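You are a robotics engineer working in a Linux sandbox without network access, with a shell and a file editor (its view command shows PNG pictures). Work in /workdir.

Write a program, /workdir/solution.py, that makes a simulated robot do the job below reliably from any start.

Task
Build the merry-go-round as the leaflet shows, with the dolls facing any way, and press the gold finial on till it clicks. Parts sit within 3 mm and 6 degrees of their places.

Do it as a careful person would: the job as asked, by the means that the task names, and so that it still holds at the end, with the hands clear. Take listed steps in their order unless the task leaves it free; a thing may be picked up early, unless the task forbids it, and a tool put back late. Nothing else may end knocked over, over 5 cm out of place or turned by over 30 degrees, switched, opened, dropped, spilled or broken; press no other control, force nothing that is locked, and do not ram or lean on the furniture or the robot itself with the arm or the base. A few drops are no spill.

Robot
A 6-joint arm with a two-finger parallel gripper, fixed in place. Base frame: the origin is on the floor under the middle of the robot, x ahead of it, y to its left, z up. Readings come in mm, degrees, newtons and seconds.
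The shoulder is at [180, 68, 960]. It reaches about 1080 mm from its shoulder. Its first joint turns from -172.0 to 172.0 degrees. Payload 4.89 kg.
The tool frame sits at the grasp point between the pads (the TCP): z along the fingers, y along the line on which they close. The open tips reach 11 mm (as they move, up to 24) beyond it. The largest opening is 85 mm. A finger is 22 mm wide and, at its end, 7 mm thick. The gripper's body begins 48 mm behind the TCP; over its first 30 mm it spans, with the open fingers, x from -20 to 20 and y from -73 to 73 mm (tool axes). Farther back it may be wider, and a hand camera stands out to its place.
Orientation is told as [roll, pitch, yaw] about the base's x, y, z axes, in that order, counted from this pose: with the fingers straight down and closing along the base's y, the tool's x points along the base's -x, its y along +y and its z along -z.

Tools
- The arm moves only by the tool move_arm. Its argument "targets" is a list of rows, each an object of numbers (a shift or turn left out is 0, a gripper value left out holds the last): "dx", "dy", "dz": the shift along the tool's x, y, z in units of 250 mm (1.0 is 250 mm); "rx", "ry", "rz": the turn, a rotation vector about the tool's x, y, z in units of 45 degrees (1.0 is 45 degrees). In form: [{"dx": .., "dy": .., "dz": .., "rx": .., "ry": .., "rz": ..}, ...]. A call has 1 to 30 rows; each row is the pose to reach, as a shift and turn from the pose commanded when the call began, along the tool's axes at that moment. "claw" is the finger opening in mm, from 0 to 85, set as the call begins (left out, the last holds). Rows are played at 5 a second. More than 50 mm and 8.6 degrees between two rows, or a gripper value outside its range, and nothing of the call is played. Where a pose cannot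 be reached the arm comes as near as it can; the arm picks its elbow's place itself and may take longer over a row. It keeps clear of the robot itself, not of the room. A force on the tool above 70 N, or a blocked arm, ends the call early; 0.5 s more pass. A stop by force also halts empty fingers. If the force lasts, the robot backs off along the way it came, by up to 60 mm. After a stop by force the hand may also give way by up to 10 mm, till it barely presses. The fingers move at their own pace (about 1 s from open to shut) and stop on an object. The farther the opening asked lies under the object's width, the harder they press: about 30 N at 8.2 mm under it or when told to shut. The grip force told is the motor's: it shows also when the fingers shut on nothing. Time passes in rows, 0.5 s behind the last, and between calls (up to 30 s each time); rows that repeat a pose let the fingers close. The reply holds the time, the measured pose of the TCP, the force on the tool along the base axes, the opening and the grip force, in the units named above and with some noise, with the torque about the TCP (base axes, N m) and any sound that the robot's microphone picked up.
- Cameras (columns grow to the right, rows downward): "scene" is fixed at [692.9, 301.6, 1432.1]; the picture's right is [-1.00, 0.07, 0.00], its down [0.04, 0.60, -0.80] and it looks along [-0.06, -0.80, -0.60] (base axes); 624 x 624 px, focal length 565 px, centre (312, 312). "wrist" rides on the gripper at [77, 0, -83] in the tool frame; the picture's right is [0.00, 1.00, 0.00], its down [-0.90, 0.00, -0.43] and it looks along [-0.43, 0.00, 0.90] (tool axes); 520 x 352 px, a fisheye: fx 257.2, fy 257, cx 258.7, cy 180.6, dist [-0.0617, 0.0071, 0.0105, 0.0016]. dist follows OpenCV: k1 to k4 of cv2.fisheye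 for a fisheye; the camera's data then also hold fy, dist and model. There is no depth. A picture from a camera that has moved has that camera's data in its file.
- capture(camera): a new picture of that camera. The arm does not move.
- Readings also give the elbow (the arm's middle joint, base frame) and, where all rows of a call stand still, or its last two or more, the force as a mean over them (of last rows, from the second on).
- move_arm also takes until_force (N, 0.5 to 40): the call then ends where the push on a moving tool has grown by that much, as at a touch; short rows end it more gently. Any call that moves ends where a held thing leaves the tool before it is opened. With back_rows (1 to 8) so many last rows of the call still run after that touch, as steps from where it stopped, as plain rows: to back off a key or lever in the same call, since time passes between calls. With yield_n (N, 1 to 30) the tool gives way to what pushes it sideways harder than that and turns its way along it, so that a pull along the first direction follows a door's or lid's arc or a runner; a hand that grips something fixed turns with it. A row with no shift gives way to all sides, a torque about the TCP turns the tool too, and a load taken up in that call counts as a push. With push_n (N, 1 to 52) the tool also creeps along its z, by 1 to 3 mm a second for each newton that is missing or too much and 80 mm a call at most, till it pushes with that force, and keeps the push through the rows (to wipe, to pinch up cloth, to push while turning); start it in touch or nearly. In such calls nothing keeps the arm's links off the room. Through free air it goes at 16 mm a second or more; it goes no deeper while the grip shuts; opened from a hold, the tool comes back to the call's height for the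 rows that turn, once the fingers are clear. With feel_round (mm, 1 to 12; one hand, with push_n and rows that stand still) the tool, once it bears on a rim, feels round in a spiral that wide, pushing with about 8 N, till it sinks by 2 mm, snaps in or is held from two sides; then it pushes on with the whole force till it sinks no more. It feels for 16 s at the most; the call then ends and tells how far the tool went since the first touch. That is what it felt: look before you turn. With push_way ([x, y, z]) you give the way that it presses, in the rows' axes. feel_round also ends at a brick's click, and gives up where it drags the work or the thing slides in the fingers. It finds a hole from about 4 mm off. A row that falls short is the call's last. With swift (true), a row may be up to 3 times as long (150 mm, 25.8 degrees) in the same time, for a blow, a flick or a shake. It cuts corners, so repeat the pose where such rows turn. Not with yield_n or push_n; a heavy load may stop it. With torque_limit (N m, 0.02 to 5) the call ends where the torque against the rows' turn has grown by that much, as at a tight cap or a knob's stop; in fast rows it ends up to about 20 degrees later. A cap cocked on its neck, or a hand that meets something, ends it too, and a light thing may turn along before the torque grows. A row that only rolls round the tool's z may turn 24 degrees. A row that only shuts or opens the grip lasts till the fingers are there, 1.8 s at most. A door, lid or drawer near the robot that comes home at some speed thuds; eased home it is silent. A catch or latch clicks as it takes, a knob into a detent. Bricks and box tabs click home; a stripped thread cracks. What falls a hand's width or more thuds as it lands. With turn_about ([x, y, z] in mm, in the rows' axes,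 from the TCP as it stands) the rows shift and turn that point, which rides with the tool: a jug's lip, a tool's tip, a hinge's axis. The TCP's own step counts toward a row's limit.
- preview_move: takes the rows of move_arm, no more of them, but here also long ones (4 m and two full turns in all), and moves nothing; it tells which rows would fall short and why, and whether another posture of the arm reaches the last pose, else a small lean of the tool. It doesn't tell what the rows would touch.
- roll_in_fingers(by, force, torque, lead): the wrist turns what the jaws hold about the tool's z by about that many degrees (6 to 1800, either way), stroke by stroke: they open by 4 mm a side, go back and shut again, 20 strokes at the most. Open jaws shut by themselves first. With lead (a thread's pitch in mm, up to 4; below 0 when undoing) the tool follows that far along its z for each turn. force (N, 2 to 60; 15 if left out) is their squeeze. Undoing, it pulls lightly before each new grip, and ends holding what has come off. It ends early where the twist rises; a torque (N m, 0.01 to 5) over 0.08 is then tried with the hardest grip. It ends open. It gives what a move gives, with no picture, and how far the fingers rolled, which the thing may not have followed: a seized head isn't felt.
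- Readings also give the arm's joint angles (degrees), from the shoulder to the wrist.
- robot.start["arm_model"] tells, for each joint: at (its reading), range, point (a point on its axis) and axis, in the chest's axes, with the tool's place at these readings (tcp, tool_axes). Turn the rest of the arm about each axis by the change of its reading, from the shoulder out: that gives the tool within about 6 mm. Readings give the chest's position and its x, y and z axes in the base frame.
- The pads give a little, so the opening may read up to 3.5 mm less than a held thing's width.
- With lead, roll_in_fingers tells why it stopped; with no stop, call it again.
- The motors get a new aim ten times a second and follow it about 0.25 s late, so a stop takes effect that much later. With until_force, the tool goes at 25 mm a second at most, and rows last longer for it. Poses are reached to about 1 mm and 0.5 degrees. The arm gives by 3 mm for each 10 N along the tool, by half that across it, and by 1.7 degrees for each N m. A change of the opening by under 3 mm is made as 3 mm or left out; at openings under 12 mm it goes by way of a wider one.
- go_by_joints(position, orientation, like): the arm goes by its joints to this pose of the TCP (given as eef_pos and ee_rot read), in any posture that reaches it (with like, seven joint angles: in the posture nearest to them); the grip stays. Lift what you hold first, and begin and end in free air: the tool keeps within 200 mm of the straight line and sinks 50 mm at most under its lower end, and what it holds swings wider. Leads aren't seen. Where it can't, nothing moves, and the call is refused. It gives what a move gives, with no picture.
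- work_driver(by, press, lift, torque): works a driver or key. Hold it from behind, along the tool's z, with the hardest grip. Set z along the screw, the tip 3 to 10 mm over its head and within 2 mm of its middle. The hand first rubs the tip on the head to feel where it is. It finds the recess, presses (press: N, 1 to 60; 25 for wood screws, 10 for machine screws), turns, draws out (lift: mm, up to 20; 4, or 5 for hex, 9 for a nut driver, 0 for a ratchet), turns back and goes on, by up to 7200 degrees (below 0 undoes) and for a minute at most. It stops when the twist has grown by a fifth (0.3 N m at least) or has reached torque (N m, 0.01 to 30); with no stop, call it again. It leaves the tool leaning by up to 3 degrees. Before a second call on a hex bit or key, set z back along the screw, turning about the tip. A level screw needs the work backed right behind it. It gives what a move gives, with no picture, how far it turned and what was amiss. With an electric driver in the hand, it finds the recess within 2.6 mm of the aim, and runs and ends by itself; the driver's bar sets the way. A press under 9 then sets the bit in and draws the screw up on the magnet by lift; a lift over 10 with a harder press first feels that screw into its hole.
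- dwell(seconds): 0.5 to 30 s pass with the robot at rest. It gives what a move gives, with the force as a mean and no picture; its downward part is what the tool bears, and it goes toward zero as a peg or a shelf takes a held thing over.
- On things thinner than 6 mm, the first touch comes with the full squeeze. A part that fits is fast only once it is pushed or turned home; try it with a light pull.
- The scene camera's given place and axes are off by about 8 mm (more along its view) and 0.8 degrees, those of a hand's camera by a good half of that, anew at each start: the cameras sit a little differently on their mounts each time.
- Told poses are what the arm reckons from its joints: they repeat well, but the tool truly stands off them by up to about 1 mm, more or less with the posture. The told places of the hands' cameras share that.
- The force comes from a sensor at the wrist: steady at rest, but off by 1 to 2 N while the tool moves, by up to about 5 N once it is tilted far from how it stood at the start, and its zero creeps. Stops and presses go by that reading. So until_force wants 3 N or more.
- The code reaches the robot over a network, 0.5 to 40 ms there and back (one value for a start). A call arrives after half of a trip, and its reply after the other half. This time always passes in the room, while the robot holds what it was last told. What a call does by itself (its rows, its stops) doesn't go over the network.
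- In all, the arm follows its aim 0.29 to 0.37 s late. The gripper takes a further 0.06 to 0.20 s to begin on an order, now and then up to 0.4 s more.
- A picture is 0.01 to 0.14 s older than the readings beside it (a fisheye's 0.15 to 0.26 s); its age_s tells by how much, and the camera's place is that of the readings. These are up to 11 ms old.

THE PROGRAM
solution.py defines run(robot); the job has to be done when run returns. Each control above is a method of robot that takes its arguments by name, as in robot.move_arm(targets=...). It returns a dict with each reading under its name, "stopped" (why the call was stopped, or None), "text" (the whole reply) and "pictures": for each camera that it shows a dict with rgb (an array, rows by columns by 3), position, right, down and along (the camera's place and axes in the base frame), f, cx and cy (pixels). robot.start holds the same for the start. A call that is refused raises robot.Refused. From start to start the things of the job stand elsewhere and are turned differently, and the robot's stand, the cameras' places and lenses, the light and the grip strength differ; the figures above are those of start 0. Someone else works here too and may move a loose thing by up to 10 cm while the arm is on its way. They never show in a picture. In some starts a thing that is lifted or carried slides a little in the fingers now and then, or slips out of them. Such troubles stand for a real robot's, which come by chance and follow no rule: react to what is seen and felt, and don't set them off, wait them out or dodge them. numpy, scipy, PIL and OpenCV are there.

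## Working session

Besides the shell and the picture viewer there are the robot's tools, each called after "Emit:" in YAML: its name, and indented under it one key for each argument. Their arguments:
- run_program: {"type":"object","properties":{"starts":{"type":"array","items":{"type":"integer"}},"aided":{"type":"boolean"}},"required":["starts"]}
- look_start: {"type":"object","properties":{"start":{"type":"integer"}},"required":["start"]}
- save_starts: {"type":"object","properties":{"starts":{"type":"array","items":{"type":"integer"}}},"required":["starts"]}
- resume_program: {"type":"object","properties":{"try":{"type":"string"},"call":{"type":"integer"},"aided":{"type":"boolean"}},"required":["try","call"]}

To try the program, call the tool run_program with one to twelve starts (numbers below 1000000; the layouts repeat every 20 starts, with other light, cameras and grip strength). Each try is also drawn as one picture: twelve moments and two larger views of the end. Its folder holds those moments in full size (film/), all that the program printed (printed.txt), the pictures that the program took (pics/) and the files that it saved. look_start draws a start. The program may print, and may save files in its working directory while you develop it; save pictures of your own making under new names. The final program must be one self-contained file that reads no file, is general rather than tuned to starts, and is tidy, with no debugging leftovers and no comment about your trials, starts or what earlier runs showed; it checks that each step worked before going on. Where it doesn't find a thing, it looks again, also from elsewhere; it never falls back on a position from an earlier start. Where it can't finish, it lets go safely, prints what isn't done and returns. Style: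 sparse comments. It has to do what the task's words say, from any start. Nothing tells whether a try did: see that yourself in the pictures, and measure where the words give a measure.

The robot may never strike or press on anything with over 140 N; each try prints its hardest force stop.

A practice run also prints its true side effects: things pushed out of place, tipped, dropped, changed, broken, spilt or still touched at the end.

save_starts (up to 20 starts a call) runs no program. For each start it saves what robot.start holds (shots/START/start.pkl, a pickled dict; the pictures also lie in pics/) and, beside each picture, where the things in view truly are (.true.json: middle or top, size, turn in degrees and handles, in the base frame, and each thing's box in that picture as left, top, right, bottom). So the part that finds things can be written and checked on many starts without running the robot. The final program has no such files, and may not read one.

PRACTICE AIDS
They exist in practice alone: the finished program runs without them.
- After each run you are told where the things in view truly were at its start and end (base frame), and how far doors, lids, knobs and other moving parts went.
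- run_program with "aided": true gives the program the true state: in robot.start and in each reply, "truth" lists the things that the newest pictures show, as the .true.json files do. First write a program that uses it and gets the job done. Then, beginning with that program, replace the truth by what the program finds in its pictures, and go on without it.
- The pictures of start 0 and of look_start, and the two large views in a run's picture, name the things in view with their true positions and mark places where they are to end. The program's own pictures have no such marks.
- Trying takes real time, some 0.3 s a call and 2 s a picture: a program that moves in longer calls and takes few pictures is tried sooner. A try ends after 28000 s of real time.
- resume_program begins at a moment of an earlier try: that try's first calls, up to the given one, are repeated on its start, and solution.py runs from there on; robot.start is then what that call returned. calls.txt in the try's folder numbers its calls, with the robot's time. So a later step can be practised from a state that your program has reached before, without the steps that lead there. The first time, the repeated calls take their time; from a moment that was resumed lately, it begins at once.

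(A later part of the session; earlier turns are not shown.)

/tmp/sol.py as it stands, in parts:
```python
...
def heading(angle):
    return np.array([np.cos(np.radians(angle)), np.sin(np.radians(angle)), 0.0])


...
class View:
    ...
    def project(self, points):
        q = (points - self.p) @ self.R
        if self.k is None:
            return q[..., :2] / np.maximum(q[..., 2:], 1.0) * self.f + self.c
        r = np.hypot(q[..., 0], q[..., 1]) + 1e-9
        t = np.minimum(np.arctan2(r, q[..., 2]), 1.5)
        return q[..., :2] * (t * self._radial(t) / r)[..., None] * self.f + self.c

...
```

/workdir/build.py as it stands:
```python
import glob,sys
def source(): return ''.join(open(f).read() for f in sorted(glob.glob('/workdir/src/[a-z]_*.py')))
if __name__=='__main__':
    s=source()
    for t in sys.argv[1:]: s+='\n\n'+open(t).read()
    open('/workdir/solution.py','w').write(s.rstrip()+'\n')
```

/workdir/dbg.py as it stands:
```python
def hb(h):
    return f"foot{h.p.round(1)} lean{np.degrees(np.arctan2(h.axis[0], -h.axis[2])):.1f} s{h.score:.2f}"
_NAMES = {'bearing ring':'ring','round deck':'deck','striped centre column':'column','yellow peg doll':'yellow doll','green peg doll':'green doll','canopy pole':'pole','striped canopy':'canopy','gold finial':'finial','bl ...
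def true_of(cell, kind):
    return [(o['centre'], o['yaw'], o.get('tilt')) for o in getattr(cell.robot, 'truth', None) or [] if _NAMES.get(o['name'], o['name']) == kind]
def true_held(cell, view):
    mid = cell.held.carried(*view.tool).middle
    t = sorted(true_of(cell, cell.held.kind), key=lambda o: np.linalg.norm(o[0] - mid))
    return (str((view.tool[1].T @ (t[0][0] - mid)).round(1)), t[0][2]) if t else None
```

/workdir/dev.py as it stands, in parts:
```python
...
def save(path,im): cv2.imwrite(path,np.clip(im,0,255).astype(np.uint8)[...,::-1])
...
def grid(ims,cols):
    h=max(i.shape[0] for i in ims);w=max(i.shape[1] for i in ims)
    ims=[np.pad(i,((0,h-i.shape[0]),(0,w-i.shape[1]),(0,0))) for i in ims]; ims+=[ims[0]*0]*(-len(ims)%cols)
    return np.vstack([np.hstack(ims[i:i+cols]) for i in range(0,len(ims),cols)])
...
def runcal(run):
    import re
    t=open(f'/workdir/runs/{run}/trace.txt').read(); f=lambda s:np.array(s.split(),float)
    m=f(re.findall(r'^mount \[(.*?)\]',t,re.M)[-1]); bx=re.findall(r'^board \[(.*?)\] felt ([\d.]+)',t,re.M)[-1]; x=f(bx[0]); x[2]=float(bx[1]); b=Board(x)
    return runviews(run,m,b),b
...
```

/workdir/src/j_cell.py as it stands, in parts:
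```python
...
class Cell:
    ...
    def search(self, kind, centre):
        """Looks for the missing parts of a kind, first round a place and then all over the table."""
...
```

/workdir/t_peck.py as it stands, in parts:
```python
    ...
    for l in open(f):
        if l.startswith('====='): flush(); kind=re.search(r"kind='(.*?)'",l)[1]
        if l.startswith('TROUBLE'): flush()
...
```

```bash
cd /workdir && ./py t_peck.py finial 015 016
```

```text
015_start17 n 20 last [ -0.6   1.6 177.9] | held [-14.5 0. 17.7] lean72.2 -> [-14.7 0.5 17. ] lean75.1 | toy 0.37 yaw -135 | low [  0.1   1.5 177.1   0.    1.6 177.2  -0.1   1.4 177.3]
015_start17 n 1 last [  0.3   1.9 173.3] | held [-13.2 0. 18.2] lean71.9 -> [-12.9 0.5 18.1] lean72.9 | toy 0.0 yaw 175 | low 
015_start25 n 1 last [ -0.3   0.2 172.8] | held [-13.1 0. 17.7] lean71.9 -> [-12.8 0.8 17.2] lean74.5 | toy 0.0 yaw -134 | low 
015_start27 n 1 last [ -0.2   0.  169.3] | held [-13.4 -0. 17.3] lean71.9 -> [-12.8 0.6 17.8] lean70.4 | toy 0.38 yaw -115 | low 
015_start31 n 1 last [  0.4  -0.5 173.8] | held [-12.4 0. 17. ] lean72.0 -> [-12.4 0.7 16.4] lean73.7 | toy 0.38 yaw -104 | low 
015_start35 n 5 last [  1.    0.6 169.6] | held [-15.4 -0. 24.3] lean72.0 -> [-15.2 -0.7 23.6] lean74.3 | toy 0.38 yaw -105 | low 
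015_start39 n 1 last [ -0.    0.9 168.9] | held [-14. 0. 17.3] lean72.0 -> [-13.8 0.7 16.7] lean74.1 | toy 0.0 yaw -105 | low 
015_start40 n 5 last [  1.3  -0.1 172.2] | held [-13.2 -0. 17.9] lean71.9 -> [-13.1 0.1 18.2] lean71.3 | toy 0.61 yaw -126 | low 
015_start41 n 2 last [  0.6  -0.4 173.7] | held [-13.4 -0. 16.8] lean71.7 -> [-12.8 0.2 16.8] lean73.0 | toy 0.0 yaw -124 | low 
015_start46 n 5 last [  0.3  -0.8 172.4] | held [-12.5 -0. 17.5] lean72.2 -> [-12.4 0.2 16.8] lean73.6 | toy 0.0 yaw -114 | low 
016_start47 n 28 last [  1.5   1.3 177.5] | held [-11.3 0. 17.5] lean71.2 -> [-10.7 0.5 18. ] lean71.2 | toy 0.33 yaw 176 | low [  0.9   1.2 176.2   0.8   1.  176.6   1.    1.3 176.9]
016_start47 n 2 last [ -0.2   0.9 173.1] | held [-12.8 0. 17.6] lean71.6 -> [-12.6 0.7 17.2] lean73.8 | toy 0.37 yaw -114 | low 
016_start49 n 28 last [ -0.2   2.8 178.9] | held [-13.2 -0. 17.6] lean71.8 -> [-13.2 0.2 16.6] lean74.2 | toy 0.49 yaw -115 | low [ -0.4  -0.3 176.7  -1.1  -1.8 177.   -0.6  -0.7 177.1]
016_start49 n 18 last [  1.2   0.9 172.6] | held [-13.4 0. 17.4] lean71.9 -> [-13.5 0. 16.8] lean74.5 | toy 0.5 yaw -145 | low [  1.2   0.9 172.6   1.3  -0.2 176.9   1.3  -0.5 177.2]
016_start50 n 28 last [  0.3   1.8 177.6] | held [-11. 0. 25.1] lean71.9 -> [-10.3 0.5 25.4] lean71.3 | toy 0.52 yaw -135 | low [  2.   -1.  175.8   1.4  -0.8 175.9   1.5   0.1 176. ]
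016_start50 n 5 last [  0.2  -1.1 171.2] | held [-13.1 0. 18.5] lean71.7 -> [-13.1 0.4 18.2] lean73.8 | toy 0.14 yaw 175 | low 
016_start53 n 5 last [  0.7   0.3 172.7] | held [-14.1 -0. 17.2] lean72.4 -> [-13.5 0.2 17.1] lean73.4 | toy 0.33 yaw -115 | low 
016_start55 n 2 last [ -0.   -0.4 174.2] | held [-12.6 -0. 17.2] lean72.2 -> [-11.9 -0.3 17.3] lean73.9 | toy 0.41 yaw 165 | low 
016_start58 n 7 last [  0.1   0.9 169.4] | held [-14.2 -0. 17.1] lean71.9 -> [-13.8 0.3 16.8] lean73.8 | toy 0.0 yaw -125 | low 
016_start59 n 2 last [  0.4   0.7 174.6] | held [-14.2 -0. 18. ] lean71.8 -> [-14. 0.3 17.7] lean72.0 | toy 0.2 yaw 165 | low 
016_start60 n 28 last [  0.7  -1.5 179.3] | held [-13.8 -0. 17.6] lean72.2 -> [-13.8 -0.3 17.4] lean72.9 | toy 0.27 yaw 95 | low [ -0.2  -0.2 177.9  -0.3  -0.5 177.9  -0.2   1.1 178. ]
016_start60 n 26 last [  1.2  -0.4 173.4] | held [-12.6 -0. 20. ] lean63.9 -> [-12.1 -0.3 20.3] lean63.9 | toy 0.78 yaw -126 | low [  1.2  -0.4 173.4   1.5  -0.4 177.7   1.7  -0.8 178. ]
016_start61 n 1 last [ -0.   -0.3 172. ] | held [-13.7 -0. 17.1] lean71.8 -> [-13.7 0.9 16.8] lean73.5 | toy 0.25 yaw -116 | low 
016_start64 n 1 last [  0.7   0.2 173.9] | held [-12. 0. 17.7] lean72.1 -> [-11.7 0.4 17.4] lean74.1 | toy 0.0 yaw 166 | low 
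016_start68 n 5 last [ -0.2   1.6 173.8] | held [-13.3 -0. 16.9] lean72.4 -> [-13.8 0.1 15.5] lean75.3 | toy 0.25 yaw -125 | low 
```

```bash
cd /workdir && cat > /tmp/a.py <<'E'
from dev import *
import re
ims=[]
for s in (47,49,50,60):
    run=f'016_start{s}'; vs,b=runcal(run); n=0; k=0
    for l in open(f'runs/{run}/trace.txt'):
        if l.startswith('  #'): n=int(l.split()[0][1:])
        if l.startswith('====='): kind=re.search(r"kind='(.*?)'",l)[1]
        if l.startswith('toy') and kind in('collar','finial'):
            k+=1
            c=np.array(re.search(r'\[(.*?)\]',l)[1].split(),float)
            if k<=2: cc=c
            if k<=3:
                v=vs[n]; top=np.r_[cc[:2],b.z+172]; uv=v.project(top[None])[0]; r=24*257/np.linalg.norm(top-v.p); x0,y0=int(uv[0]-r),int(uv[1]-r); w=int(2*r)
                im=cv2.resize(np.pad(v.rgb,((100,100),(100,100),(0,0)))[y0+100:y0+100+w,x0+100:x0+100+w],(330,330),interpolation=cv2.INTER_CUBIC).clip(0,255).astype(np.uint8)
                for h,rad in ((178,4),(167,5)):
                    for a in range(0,360,30):
                        q=(v.project((np.r_[cc[:2],b.z+h]+rad*heading(a))[None])[0]-[x0,y0]+.5)*330/w-.5; cv2.circle(im,tuple(int(x) for x in q.round()),1,(255,0,255),-1)
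                cv2.putText(im,f'{s}#{n}',(3,15),0,.5,(255,255,0)); ims.append(im)
save('v/a.png',grid(ims,6))
E
./py /tmp/a.py
```

```text
(no output)
```

View /workdir/v/a.png

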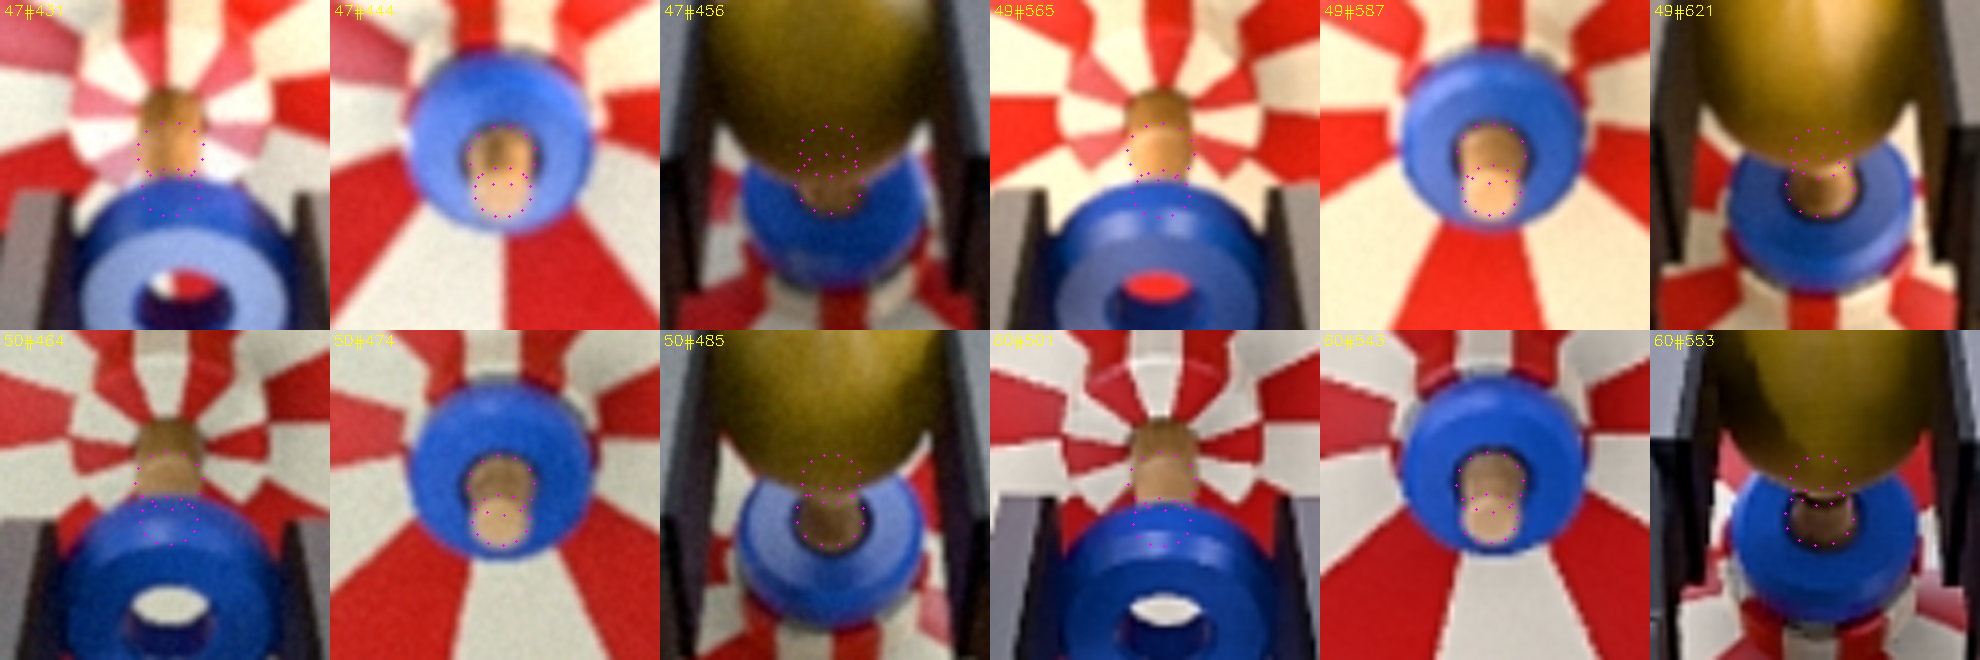

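```bash
cd /workdir && for k in ring deck column "red tub" "blue tub" "yellow doll" "green doll" pole canopy collar; do echo -n "$k: "; ./py t_peck.py "$k" 015 016 | awk '{printf "%s ", $3}'; echo; done;  ./py t_peck.py collar 015 016 | awk '$3>2' | cut -c1-200; ./py t_peck.py pole 016 | awk '$3>3' | cut -c1-200; awk '/kind=.collar/{f=1} /kind=.finial/{f=0} f' runs/016_start60/trace.txt | grep -E 'sunk|lined' | cut -c1-60 | paste - -
```

```text
ring: 1 1 1 1 5 2 2 2 1 7 2 7 1 2 2 1 1 7 2 1 7 6 6 1 
deck: 1 2 2 1 4 1 2 4 1 1 6 1 1 1 3 1 3 2 6 1 1 1 1 2 
column: 1 2 1 1 1 13 2 1 1 1 1 1 1 2 1 1 1 4 1 2 2 1 1 1 
red tub: 1 1 1 1 1 1 1 1 1 1 1 1 1 1 1 1 1 1 1 1 1 1 1 1 1 1 1 1 1 1 1 1 1 1 1 1 1 1 1 1 2 1 1 1 1 1 
blue tub: 1 1 1 1 1 1 1 1 1 1 1 1 1 1 1 2 1 1 1 1 1 1 1 1 1 1 1 1 1 1 1 1 1 1 1 1 1 1 1 1 1 1 1 1 
yellow doll: 1 1 1 1 1 1 1 1 1 1 1 1 1 1 1 1 1 1 1 1 1 1 1 1 1 1 1 1 1 1 1 1 1 1 1 1 1 2 1 1 1 1 1 1 
green doll: 1 1 1 1 1 1 1 1 1 1 1 2 1 1 1 1 1 1 1 1 1 1 1 1 1 1 1 1 1 1 1 1 1 1 1 1 1 1 1 1 1 1 1 1 
pole: 1 1 1 1 1 1 1 1 1 2 1 1 1 1 1 1 1 1 1 1 4 1 1 1 4 1 2 1 1 1 1 1 1 1 1 1 1 1 1 1 1 1 1 1 1 1 2 1 6 13 1 1 2 1 1 7 1 1 1 3 6 1 1 1 1 1 1 1 1 1 1 5 1 1 7 1 1 1 1 1 1 1 4 1 1 1 1 1 
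canopy: 1 1 1 1 1 1 2 1 1 1 1 1 2 1 1 1 1 1 1 1 1 
collar: 1 1 2 1 1 1 1 2 1 1 1 3 1 1 8 2 1 6 3 1 1 
016_start49 n 3 last [ -0.3   0.4 156. ] | held [-2.3 0. 25.1] lean-0.2 -> [-3.4 0.1 25. ] lean-0.3 | toy 0.88 yaw 65 | low 
016_start55 n 8 last [ -0.6   1.2 156.5] | held [-4.1 -0. 24.3] lean-0.0 -> [-4.1 -0.2 24.4] lean-0.1 | toy 0.87 yaw 76 | low 
016_start60 n 6 last [ -0.4  -0.7 155.8] | held [-4.1 -0. 24.9] lean0.2 -> [-4.8 -0.2 24.7] lean0.1 | toy 0.89 yaw 85 | low 
016_start61 n 3 last [ -0.3   0.8 157.1] | held [-0.1 0. 24.8] lean0.1 -> [-0.6 0.6 24.7] lean-0.1 | toy 0.89 yaw 74 | low 
016_start49 n 6 last [-0.9  0.6 28.4] | held [14.7 0. 59. ] lean-15.0 -> [14.1 0.3 59. ] lean-14.9 | toy 0.86 yaw -175 | low 
016_start49 n 13 last [-1.7 -0.2 27.8] | held [15.1 0. 59.9] lean-15.2 -> [14.2 0. 60. ] lean-15.0 | toy 0.86 yaw 85 | low [-1.7 -0.2 27.8 -1.1  0.7 37.7 -1.1  0.5 37.8]
016_start50 n 7 last [-1.4 -0.7 28.9] | held [26. -0. 55.5] lean-29.6 -> [24.9 0.3 55.9] lean-29.4 | toy 0.87 yaw -6 | low 
016_start55 n 6 last [-0.9 -0.7 28.2] | held [15.3 -0. 59.1] lean-15.0 -> [14.2 -0.1 59.2] lean-14.8 | toy 0.87 yaw -176 | low 
016_start59 n 5 last [-0.9 -0.1 28. ] | held [14.5 -0. 58.9] lean-14.9 -> [15.1 1. 58.9] lean-15.1 | toy 0.54 yaw -6 | low 
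016_start60 n 7 last [-1.7  1.1 27.8] | held [15.1 -0. 60. ] lean-14.9 -> [13.4 -0.4 60.2] lean-14.6 | toy 0.87 yaw -87 | low 
016_start64 n 4 last [ 0.1 -0.4 29.6] | held [14.9 0. 59.4] lean-15.1 -> [13.4 0.3 59.6] lean-14.8 | toy 0.86 yaw -85 | low 
  lined [  0.18  -0.24 180.74] [0.03 0.19 0.  ]	  sunk [  0.19   0.6  164.55] misses 0
  lined [ -0.6    0.2  168.45] [-0.07  0.2   0.  ]	  sunk [ -0.4    0.4  164.45] misses 1
  lined [ -0.8    0.1  167.95] [-0.07  0.2   0.  ]	  sunk [ -0.6    0.6  164.25] misses 2
  lined [  0.07  -0.49 169.15] [-0.1 -0.1  0. ]	  sunk [  0.31  -0.34 165.24] misses 3
  lined [  0.61   0.06 169.34] [ 0.01 -0.01  0.  ]	  sunk [  0.47   0.37 164.74] misses 4
  lined [ -0.59   0.36 168.64] [ 0.01 -0.01  0.  ]	  sunk [ -0.62   0.45 155.84] misses 5
```

```bash
cd /workdir; ls; wc -l src/*.py; cat build.py
```

```text
audit.py
build.py
cal.pkl
core0.py
dbg.py
dev.py
dims.py
dry.py
ds.py
ed.py
mont.py
pics
py
rec.py
replay.py
runs
shots
snap
solution.py
src
st.py
start0
state.pkl
t_cover.py
t_find.py
t_held.py
t_lean.py
t_moved.py
t_peck.py
t_plan.py
t_slide.py
trace.txt
v
vis0.py
x1.py
x2.py
x3.py
x3b.py
x4.py
   73 src/a_base.py
  123 src/b_view.py
   39 src/c_hand.py
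  117 src/d_board.py
  283 src/e_parts.py
   76 src/f_room.py
  186 src/g_find.py
  171 src/h_arm.py
  154 src/i_grip.py
  239 src/j_cell.py
  164 src/k_hands.py
  342 src/l_job.py
 1967 total
import glob,sys
def source(): return ''.join(open(f).read() for f in sorted(glob.glob('/workdir/src/[a-z]_*.py')))
if __name__=='__main__':
    s=source()
    for t in sys.argv[1:]: s+='\n\n'+open(t).read()
    open('/workdir/solution.py','w').write(s.rstrip()+'\n')
```

```bash
cd /workdir; cat src/k_hands.py
```

```text
# ---------------------------------------------------------------- taking and setting down

def fit_held(guess, view, doubt=0.0):
    """How well a view agrees with a guess at the held part's pose, and that pose as measured."""
    likely, across = guess.carried(*view.tool), view.tool[1][:, 1]
    frame = np.array([np.cross(across, likely.axis), across, likely.axis]).T
    rise, tilt = (0.3, 0.4) if likely.stance == "upright" and not doubt else (0.6, 1.5)
    fit = refine(likely, [view], around(likely, (0.7, 0.25, rise), (0.3, tilt, 5), frame), (5, 3, 2, 2))
    off = frame.T @ (fit.middle - likely.middle)
    return fit.score - doubt - 0.06 * (off[0] ** 2 + off[2] ** 2) - 0.01 * angle_between(fit.axis, likely.axis) ** 2, fit.within(*view.tool)


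def slides_of(held, down):
    """Poses into which a part may have sagged and swung between the pads."""
    pads = UP * 8
    return [replace(held, p=pads + R @ (held.p - pads) + way * down, R=R @ held.R)
            for way in (0, 2.5, 5, 7.5) for R in (rot([0, angle, 0]) for angle in np.arange(-13.5, 14, 4.5))]


class Handler(Cell):
    """Takes loose parts, keeps track of them in the fingers and sets them down."""

    def __init__(self, robot):
        super().__init__(robot)
        self.gripped, self.downs, self.slides = None, [], Counter()

    def planner(self, goals, leans):
        def plan(part, without=()):
            return plan_grip(self.arm, part, goals, leans, self.posts([part, *without]), self.ground(part))
        return plan

    def resting_poses(self, part):
        """Lists of poses in which a part could wait on a free piece of the board, the better list first."""
        shape = part.shape
        size = max(shape.radius, shape.height / 2)
        spots = self.free_spots(size + (15 if size > 60 else 50), self.board.world([0.5 * self.board.local(part.p)[0], -80, 0]), [part])
        spot = next(spot for spot in spots if apart(spot, self.built[0].p) > 130 + size)
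        upright = Part(part.kind, spot, np.eye(3), 1.0)
        lying = Part(part.kind, spot + [-shape.height / 2, 0, shape.radius], rot([0, 90, 0]), 1.0, "lying")
        flipped = replace(lying, R=lying.R @ rot(UP * 180))
        lists = [turned(upright, 15)] + [turned(lying, 30) + turned(flipped, 30)] * int(shape.radius < 1.2 * shape.height)
        return lists[::-1] if part.kind in ("pole", "finial") else lists

    def way_to_shift(self, part, without=()):
        """A planner and its grip that bring a part to a better place, or None."""
        toppled = part.stance == "lying" or (part.axis[2] < 0 and not part.shape.reversible)
        for goals in self.resting_poses(part):
            plan = self.planner(goals, LYING_LEAN if toppled else ANY_LEAN + (72, -60))
            grip = plan(part, without)
            if grip:
                return plan, grip
        return None

    def in_the_way(self, part, plan):
        """The fewest neighbours that have to go before a part can be taken."""
        def room(other):
            return apart(other.middle, part.middle) - other.shape.radius

        beside = sorted((other for other in self.loose if other is not part and room(other) < 150), key=room)
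        for free in (plan, self.way_to_shift):
            if beside and free(part, beside):
                for other in beside[::-1]:
                    rest = [kept for kept in beside if kept is not other]
                    beside = rest if rest and free(part, rest) else beside
                return beside
        return []

    def holding(self):
        return abs(self.arm.gap + 0.8 - 2 * HOLDS[self.held.kind].radius) < 3.2

    def grasp(self, part, plan, grip):
        """Looks at a part from close by and lifts it; tells whether it did."""
        arm = self.arm
        hover = (grip.pose[0] + UP * LIFT, grip.pose[1])
        self.travel(hover, claw=85 if self.room_at(hover) > 6 else grip.opening)
        view = self.look()
        self.take_stock([view], part.middle, wanted=part.kind)
        near = [seen for seen in self.loose if seen.kind == part.kind and seen.score > CONVINCING and apart(seen.middle, part.middle) < 15]
        if not near:
            if self.missing()[part.kind] > 0:
                self.search(part.kind, part.middle)
            return False
        part = near[0]
        if part.stance == "upright":
            part.R = swing(part.axis, UP * np.sign(part.axis[2])) @ part.R
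        grip = plan(part)
        if not grip or np.linalg.norm(turn_of(grip.pose[1] @ hover[1].T)) > 32:
            return False
        say("pick", part.kind, part.stance, part.p, "s", part.score, "cost", grip.cost, hb(grip.held))
        as_seen = Part(part.kind, *view.tool).within(*arm.pose)
        self.travel((grip.pose[0] + UP * LIFT, grip.pose[1]), claw=grip.opening)
        pose = (grip.pose[0] - (arm.pose[0] - arm.aim[0]), grip.pose[1])
        stopped = arm.play(arm.line(*pose, step=5) + [pose], until_force=8)
        if not stopped:
            arm.set_claw(2 * HOLDS[part.kind].radius - 9)
            tool = as_seen.carried(*arm.pose)
            held = grip.held.carried(*grip.pose).within(tool.p, tool.R)
            self.held = self.gripped = replace(held, p=held.p * [1, 0, 1], R=swing(held.axis, held.axis * [1, 0, 1]) @ held.R)
        if stopped or not self.holding():
            self.held = None
            arm.set_claw(grip.opening)
            arm.shift(UP * LIFT, step=15)
            raise Trouble("the hand met something on its way down" if stopped else "the fingers did not close on it")
        self.loose.remove(part)
        self.downs, self.rack_full = [], self.rack_full and not part.sunk
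        arm.go(arm.line(arm.aim[0] + UP * 24, step=8) + [(arm.aim[0] + UP * rise, arm.aim[1]) for rise in (40, 56, LIFT, LIFT)])
        self.sight_held(self.look())
        return True

    def sight_held(self, view):
        """Measures the part in the fingers; a small one that has slid is to be gripped anew."""
        if not self.holding():
            raise Trouble("it is no longer in the fingers")
        down = unit(-view.tool[1][2] * [1, 0, 1])
        self.downs += [down] * all(angle_between(down, earlier) > 20 for earlier in self.downs)
        fits = [fit_held(self.gripped, view)]
        if fits[0][0] < 0.65:
            slid = [fit_held(guess, view, 0.18) for down in self.downs for guess in slides_of(self.gripped, down)]
            fits += [fit for fit in slid if fit[1].score > SURE]
        merit, self.held = max(fits, key=lambda fit: fit[0])
        say("held", hb(self.gripped), "| firm", hb(fits[0][1]), round(fits[0][0], 2), "| best", hb(self.held), round(merit, 2), "| true", true_held(self, view))
        if self.held.kind == "column" and self.held.stance == "lying":
            self.held = read_turn(self.held.carried(*view.tool), [view]).within(*view.tool)
        if merit > fits[0][0]:
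            say("SLID")
            self.gripped = self.held
            self.slides[self.held.kind] += 1
            if self.held.shape.radius < 30 and self.slides[self.held.kind] < 3:
                raise Trouble("it has slid in the fingers")

    def place_for(self, goals):
        """The handiest tool pose that brings the held part into one of the goals, or None."""
        held = self.held if self.held.shape.period and goals[0].stance != "lying" else squared(self.held)
        roll = self.arm.chain.solve([self.arm.aim])[0][0, 5]
        for slack in (0.0, 2.5):
            places = places_for(self.arm.chain, held, goals, self.posts(), self.board, slack)
            if places:
                return min(places, key=lambda place: place.cost + self.arm.dislike(place.pose) + abs(place.roll - roll) / 60).pose
        return None

    def release(self, rise):
        arm = self.arm
        arm.set_claw(2 * HOLDS[self.held.kind].radius + 7)
        self.held = None
        arm.go(arm.line(arm.aim[0] + UP * min(rise, arm.chain.ceiling(arm.aim) - arm.aim[0][2]), step=15))

    def set_down(self):
        """Sets the held part down on a free piece of the board."""
        arm = self.arm
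        for above in (0.0, 4.0, 10.0, 20.0):
            for goals in self.resting_poses(self.held.carried(*arm.pose)):
                place = self.place_for([replace(goal, p=goal.p + UP * above) for goal in goals])
                if place:
                    self.travel((place[0] + UP * 40, place[1]))
                    if not arm.shift(-UP * 30, step=5, until_force=6):
                        arm.shift(-UP * 16, step=1.5, until_force=4)
                    if not self.holding():
                        raise Trouble("it is no longer in the fingers")
                    part = replace(self.held.carried(*arm.pose), score=1.0, stance=goals[0].stance)
                    self.loose.append(self.ground().settle(part))
                    return self.release(LIFT)
        raise Stuck(f"there is no place to set the {self.held.kind} down")
```

```bash
cd /workdir; cat src/l_job.py
```

```text
# ---------------------------------------------------------------- the job

@dataclass(frozen=True)
class Seat:
    """A part's place: its foot's height when home and where it meets the axle or hole; the hand may stop short by drop."""
    kind: str
    foot: float
    entry: float = AXLE_TOP
    drop: float = 0.0
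    radius: float = 0.0
    angle: float = 0.0


RIDERS = (("red tub", "yellow doll", 0), ("red tub", "yellow doll", 180), ("blue tub", "green doll", 90), ("blue tub", "green doll", 270))
SEATS = ([Seat("ring", 18), Seat("deck", 26), Seat("column", 58)]
         + [Seat(tub, 36, 42, 0, SEAT_CIRCLE, angle) for tub, _, angle in RIDERS]
         + [Seat(doll, 41, 58, 5.5, SEAT_CIRCLE, angle) for _, doll, angle in RIDERS]
         + [Seat("pole", 30, 42, 0, POLE_CIRCLE, angle) for angle in (135, 45, 225, 315)]
         + [Seat("canopy", 107), Seat("collar", 157), Seat("finial", 167, drop=7)])
PECKS = [0 * UP] + [0.38 * np.sqrt(i) * heading(137.5 * i) for i in range(27)]


class Job(Handler):
    """Builds the toy seat by seat."""

    def __init__(self, robot):
        super().__init__(robot)
        self.done, self.setbacks, self.centre, self.turn, self.pressed = [], Counter(), None, 0.0, False

    def pending(self):
        return [seat for seat in SEATS if seat not in self.done or (seat.kind == "finial" and not self.pressed)]

    def home(self, seat, above=0.0):
        return Part(seat.kind, self.centre + seat.radius * heading(self.turn + seat.angle) + UP * (seat.foot + above), rot(UP * self.turn), 1.0,
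                    sunk=seat.entry - seat.foot if seat.radius and not above else 0.0)

    def goals(self, seat):
        return turned(self.home(seat, seat.drop + 0.01), SHAPES[seat.kind].period or 10)

    def rebuild(self):
        self.built = [Part("plinth", self.centre, np.eye(3), 1.0)] + [self.home(seat) for seat in self.done]

    def settle(self, seat):
        self.done.append(seat)
        self.rebuild()

    def sight_toy(self, views, shifts=(0 * UP,), reaches=(8, 5, 3, 2, 2)):
        """Measures where the toy stands and how its deck is turned; tells whether the views show it."""
        body = [part for part in self.built if part.shape.radius > 30][-1]
        fits = []
        for shift in shifts:
            guess = replace(body, p=body.p + shift)
            others = [replace(part, p=part.p + shift) for part in self.built] + ([self.held.carried(*views[0].tool)] if self.held else [])
            fits.append(refine(guess, views, around(guess, (8, 8, 0.5), (0.15, 0.15, 6)), reaches, others))
        fit = max(fits, key=lambda fit: fit.score)
        say("toy", fit.kind, fit.p, "turn", bearing(fit.R[:, 0]), "s", fit.score, "moved", apart(fit.p, body.p), "| true", true_of(self, "deck"))
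        if fit.score < CONVINCING:
            return False
        self.centre = np.r_[fit.p[:2], self.board.z]
        if fit.kind == "deck":
            self.turn = bearing(fit.R[:, 0])
        self.rebuild()
        return True

    def find_toy(self):
        """Looks at the toy from several sides, also where it has been pushed; gives the views."""
        views = self.look_round(self.centre + UP * 50, distance=290)
        if not self.sight_toy(views):
            grid = [np.array([x, y, 0.0]) for x in range(-100, 101, 20) for y in range(-100, 101, 20)]
            self.sight_toy(views[:1], grid, (14, 8, 4))
            if any(seat.kind == "deck" for seat in self.done) and not any(seat.kind == "canopy" for seat in self.done):
                self.turn = bearing(read_turn(self.built[2], views).R[:, 0])
                self.rebuild()
            if not self.sight_toy(views):
                raise Trouble("the toy is not to be seen")
        return views

    def sits(self, seat, views):
        """Whether the views show a part at home."""
        home = self.home(seat, seat.drop if seat.kind == "finial" and not self.pressed else 0.0)
        fit = refine(home, views, around(home, (0.6, 0.6, 0.6), (0.4, 0.4, 3)), (3, 2, 2), self.built)
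        if fit.score < SURE:
            fit = refine(home, views, around(home, (2, 2, 2), (1.5, 1.5, 8)), (6, 4, 3, 2), self.built)
        say("sits", seat.kind, seat.angle, "s", fit.score, "off", fit.middle - home.middle, "tilt", angle_between(fit.axis, UP),
            "turn", bearing(read_turn(fit, views).R[:, 0]) - self.turn if fit.shape.period else "")
        return fit.score > 0.25 and np.linalg.norm(fit.middle - home.middle) < 3.5 and angle_between(fit.axis, UP) < 8

    def candidates(self, kind):
        """The loose parts of a kind, the sure ones if there are any, the nearest first."""
        parts = [part for part in self.loose if part.kind == kind and part.score > CONVINCING]
        return sorted([part for part in parts if part.score > SURE] or parts, key=lambda part: apart(part.p, self.arm.chain.points[0]))

    def choose(self, seat):
        """The part to take next with its planner and grip, and whether that grip serves for the seat."""
        plan = self.planner(self.goals(seat), HOLDS[seat.kind].leans)
        for examined in (False, True):
            if not any(part.score > SURE for part in self.candidates(seat.kind)):
                self.search(seat.kind, next((part.middle for part in self.loose if part.kind == seat.kind), None))
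            parts, options = self.candidates(seat.kind), []
            if not parts:
                self.setbacks[seat] += 2
                raise Trouble("it is not to be found")
            for part in parts:
                grip = plan(part)
                options += [(part, plan, grip, True)] if grip else []
                if grip and grip.cost < 16:
                    break
            if options:
                return min(options, key=lambda option: option[2].cost)
            if not examined:
                self.examine(parts[0])
        for part in itertools.chain(parts, itertools.chain.from_iterable(self.in_the_way(part, plan) for part in parts)):
            way = self.way_to_shift(part)
            if way:
                return (part, *way, False)
        raise Trouble("the hand cannot get at it")

    def take(self, seat):
        for _ in range(8):
            part, plan, grip, serves = self.choose(seat)
            if self.grasp(part, plan, grip):
                if serves and self.place_for(self.goals(seat)):
                    return
                self.set_down()
        raise Trouble("it could not be taken")

    def line_up(self, held, foot, turn, rises):
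        """Brings the held part upright over a point, correcting for the joints' friction while it sinks through the rises."""
        arm, period = self.arm, held.shape.period
        for i, rise in enumerate(rises):
            now = held.carried(*arm.pose)
            error = foot + UP * rise - now.p
            twist = turn_of(swing(now.axis, UP)) + UP * (wrap(turn - bearing(now.R[:, 0]), period) if period else 0)
            if i > 1 and np.linalg.norm(error[:2]) < 0.2 and np.linalg.norm(twist) < 0.4:
                break
            gain = 0.8 if i else 1.0
            R = rot(gain * twist)
            pose = (now.p + error * [gain, gain, 1] + R @ (arm.aim[0] - now.p), R @ arm.aim[1])
            arm.go(arm.line(*pose, step=6) + [pose])

    def sink(self, held, seat):
        """Lowers the held part till it touches; gives its foot's height over the board."""
        arm = self.arm
        end = seat.foot + seat.drop if seat.radius and seat.drop else seat.foot - 5
        stages = ((max(seat.entry - 22, end), dict(step=1.3, until_force=4)),
                  (seat.foot + 10, dict(step=5, until_force=10, yield_n=2.5)), (end, dict(step=1.5, until_force=5)))
        for level, options in stages:
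            way = held.carried(*arm.pose).p[2] - self.board.z - level
            if way > 1.5 and arm.shift(-UP * way, **options):
                break
        if not self.holding():
            raise Trouble("it is no longer in the fingers")
        return held.carried(*arm.pose).p[2] - self.board.z

    def insert(self, seat):
        """Carries the held part to its seat and lowers it home; gives its pose in the tool."""
        arm = self.arm
        for _ in range(3):
            place = self.place_for(self.goals(seat))
            if not place:
                raise Trouble("it sits askew in the fingers")
            self.travel((place[0] + UP * (seat.entry + 15 - seat.foot - seat.drop), place[1]))
            view, centre, before = self.look(), self.centre, self.held
            self.sight_held(view)
            if seat.kind not in ("deck", "canopy") and not self.sight_toy([view]) and seat.radius:
                raise Trouble("the deck is not where it was")
            if apart(centre, self.centre) < 3 and angle_between(before.axis, self.held.axis) < 3 and np.linalg.norm(before.p - self.held.p) < 4:
                break
        held = self.held.carried(*view.tool).within(*arm.pose)
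        spot, height, misses = self.home(seat).p * [1, 1, 0], seat.entry, 0
        while misses < len(PECKS):
            self.line_up(held, spot + PECKS[misses] + UP * (self.board.z + height), self.turn, (8, 6.5, 5.2, 4, 3))
            say("  lined", held.carried(*arm.pose).p - spot - UP * self.board.z, turn_of(swing(held.carried(*arm.pose).axis, UP)))
            reached = self.sink(held, seat)
            say("  sunk", held.carried(*arm.pose).p - spot - UP * self.board.z, "misses", misses)
            if reached < seat.foot - 4.2:
                raise Trouble("it met nothing where its seat should be")
            # A part that has slid in the fingers comes home early, each time at the same height.
            early = reached < min(seat.foot + 6.8, seat.entry - 6.5) and abs(reached + 1 - height) < 1
            if reached <= seat.foot + seat.drop + 1.8 or early:
                return held
            if reached < height - 5:
                spot, misses = held.carried(*arm.pose).p * [1, 1, 0], 0
            height, misses = min(reached + 1, seat.entry + 6), misses + 1
        raise Trouble("it does not go home")

    def square_deck(self):
        """Turns the deck back along the board by the part that has just gone into it."""
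        arm, error = self.arm, wrap(self.board.yaw - self.turn, 90)
        if abs(error) > 1.2:
            p, R = arm.aim
            turns = [rot(UP * error * share) for share in np.linspace(0, 1, 3 + int(abs(error)))[1:]]
            arm.play([(self.centre + turn @ (p - self.centre), turn @ R) for turn in turns], until_force=8)
            self.turn += wrap(yaw_of(arm.pose[1]) - yaw_of(R))

    def clicked(self):
        return "snap" in self.arm.heard or "click" in self.arm.heard

    def press_in_grip(self, held, seat):
        arm = self.arm
        arm.heard = ""
        for _ in range(6):
            if self.clicked() or held.carried(*arm.pose).p[2] < self.board.z + seat.foot - 3:
                break
            arm.shift(-UP * 3, step=1.0, until_force=25)
        self.pressed = self.clicked()

    def press_from_above(self, seat):
        """Presses on the finial's point with the end of one shut finger."""
        arm, R = self.arm, attitude(yaw_of(self.arm.aim[1]))
        top = self.home(seat).at(SHAPES[seat.kind].height)
        self.travel((top + R[:, 1] * 3.5 + UP * (tip_reach(0) + 25), R), claw=0)
        arm.set_claw(0)
        met = arm.shift(-UP * 34, step=1.0, until_force=34)
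        self.pressed = self.clicked() or (met and abs(arm.pose[0][2] - tip_reach(0) - top[2]) < 2.5)
        arm.shift(UP * 50, step=15)
        if not self.pressed:
            raise Trouble("it did not click")

    def fill(self, seat):
        arm = self.arm
        say("=====", seat, self.robot.n)
        self.take(seat)
        held = self.insert(seat)
        if seat.radius and not seat.drop:
            self.square_deck()
        if seat.kind == "finial":
            self.press_in_grip(held, seat)
        self.settle(seat)
        self.release(max(AXLE_TOP + 20 - seat.foot, 60))
        if self.room_at(arm.aim) > 6:
            arm.set_claw(85)
        views = [self.look()]
        if not (self.sight_toy(views) and self.sits(seat, views)):
            self.inspect([seat], self.find_toy())

    def inspect(self, seats, views):
        """Checks these seats in views of the toy; a part that is not at home is searched for and counts as loose again."""
        empty = [seat for seat in seats if not self.sits(seat, views) and not self.sits(seat, self.look_round(self.home(seat).middle, 2))]
        for seat in empty:
            self.done.remove(seat)
        self.rebuild()
        self.take_stock(views, self.centre, 220)
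        for seat in empty:
            if self.missing()[seat.kind] > 0:
                self.search(seat.kind, self.centre)
            self.loose = [part for part in self.loose if part.kind != seat.kind or part.stance != "upright"
                          or np.linalg.norm(part.middle - self.home(seat).middle) > 3.5]
            if self.missing()[seat.kind] > 0:
                print(f"The {seat.kind} was felt to go home and is seen nowhere else.")
                self.loose = [part for part in self.loose if part.kind != seat.kind or part.score > SURE]
                self.settle(seat)

    def in_view(self):
        """The filled seats that a look at the toy can show."""
        kinds = [seat.kind for seat in self.done]
        if "canopy" in kinds:
            return self.done[kinds.index("canopy"):]
        return [seat for seat in self.done if seat.kind != "ring" or "deck" not in kinds]

    def recover(self, seat):
        """Frees the hand after a setback and finds out how things stand."""
        arm, spot, lost = self.arm, self.arm.pose[0], None
        if self.held and self.holding():
            way = self.board.z + AXLE_TOP + 15 - self.held.carried(*arm.pose).p[2]
            if apart(spot, self.centre) < 120 and way > 0:
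                arm.shift(UP * (min(way, 45) if seat.radius else way), step=5, until_force=12, yield_n=2.5)
            self.set_down()
        elif self.held:
            lost, self.held = self.held.kind, None
        near = apart(spot, self.centre) < 200
        if lost and not near:
            self.search(lost, spot)
        if near or self.missing()[seat.kind] > 0:
            views = self.find_toy()
            if self.missing()[seat.kind] > 0 and self.sits(seat, views):
                self.settle(seat)
            self.inspect(self.in_view(), views)
        if lost and near and self.missing()[lost] > 0:
            self.search(lost, spot)

    def begin(self):
        self.survey()
        if self.missing()["plinth"]:
            self.search("plinth", None)
        plinths = [part for part in self.loose if part.kind == "plinth"]
        if not plinths:
            raise Stuck("the plinth is not to be found")
        self.loose.remove(plinths[0])
        self.centre, self.turn = np.r_[plinths[0].p[:2], self.board.z], self.board.yaw
        self.rebuild()
        say("plinth", self.centre, "missing", {k: n for k, n in self.missing().items() if n})

    def build(self):
        self.begin()
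        upset = inspected = False
        while self.pending():
            seat = self.pending()[0]
            try:
                if upset:
                    self.recover(seat)
                    upset = inspected = False
                elif seat.kind == "canopy" and not inspected:
                    self.inspect(self.in_view(), self.find_toy())
                    inspected = True
                else:
                    self.setbacks[seat] += 1
                    inspected = False
                    (self.press_from_above if seat in self.done else self.fill)(seat)
            except Trouble as trouble:
                print(f"{seat.kind}: {trouble}")
                say("TROUBLE", seat.kind, trouble)
                self.arm.mishaps.append(self.arm.pose)
                self.setbacks[seat] += upset
                upset = True
            if self.setbacks[seat] > 7 and seat in self.pending():
                raise Stuck(f"the {seat.kind} could not be fitted")

    def stand_clear(self):
        """Sets down what the hand holds and draws back from the table."""
        arm = self.arm
        if self.held and self.holding():
            self.set_down()
        self.held = None
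        self.travel((self.board.world([0, -170, 300]), attitude(yaw_of(arm.aim[1]))))


def run(robot):
    job = Job(robot)
    try:
        job.build()
    except (Stuck, Trouble) as problem:
        print(f"Stopped: {problem}.")
    try:
        if job.board:
            job.stand_clear()
    except (Stuck, Trouble) as problem:
        print(f"The hand could not draw back: {problem}.")
    left = [seat.kind for seat in job.pending()]
    print(f"Not done: {', '.join(left)}." if left else "The merry-go-round is built.")
```

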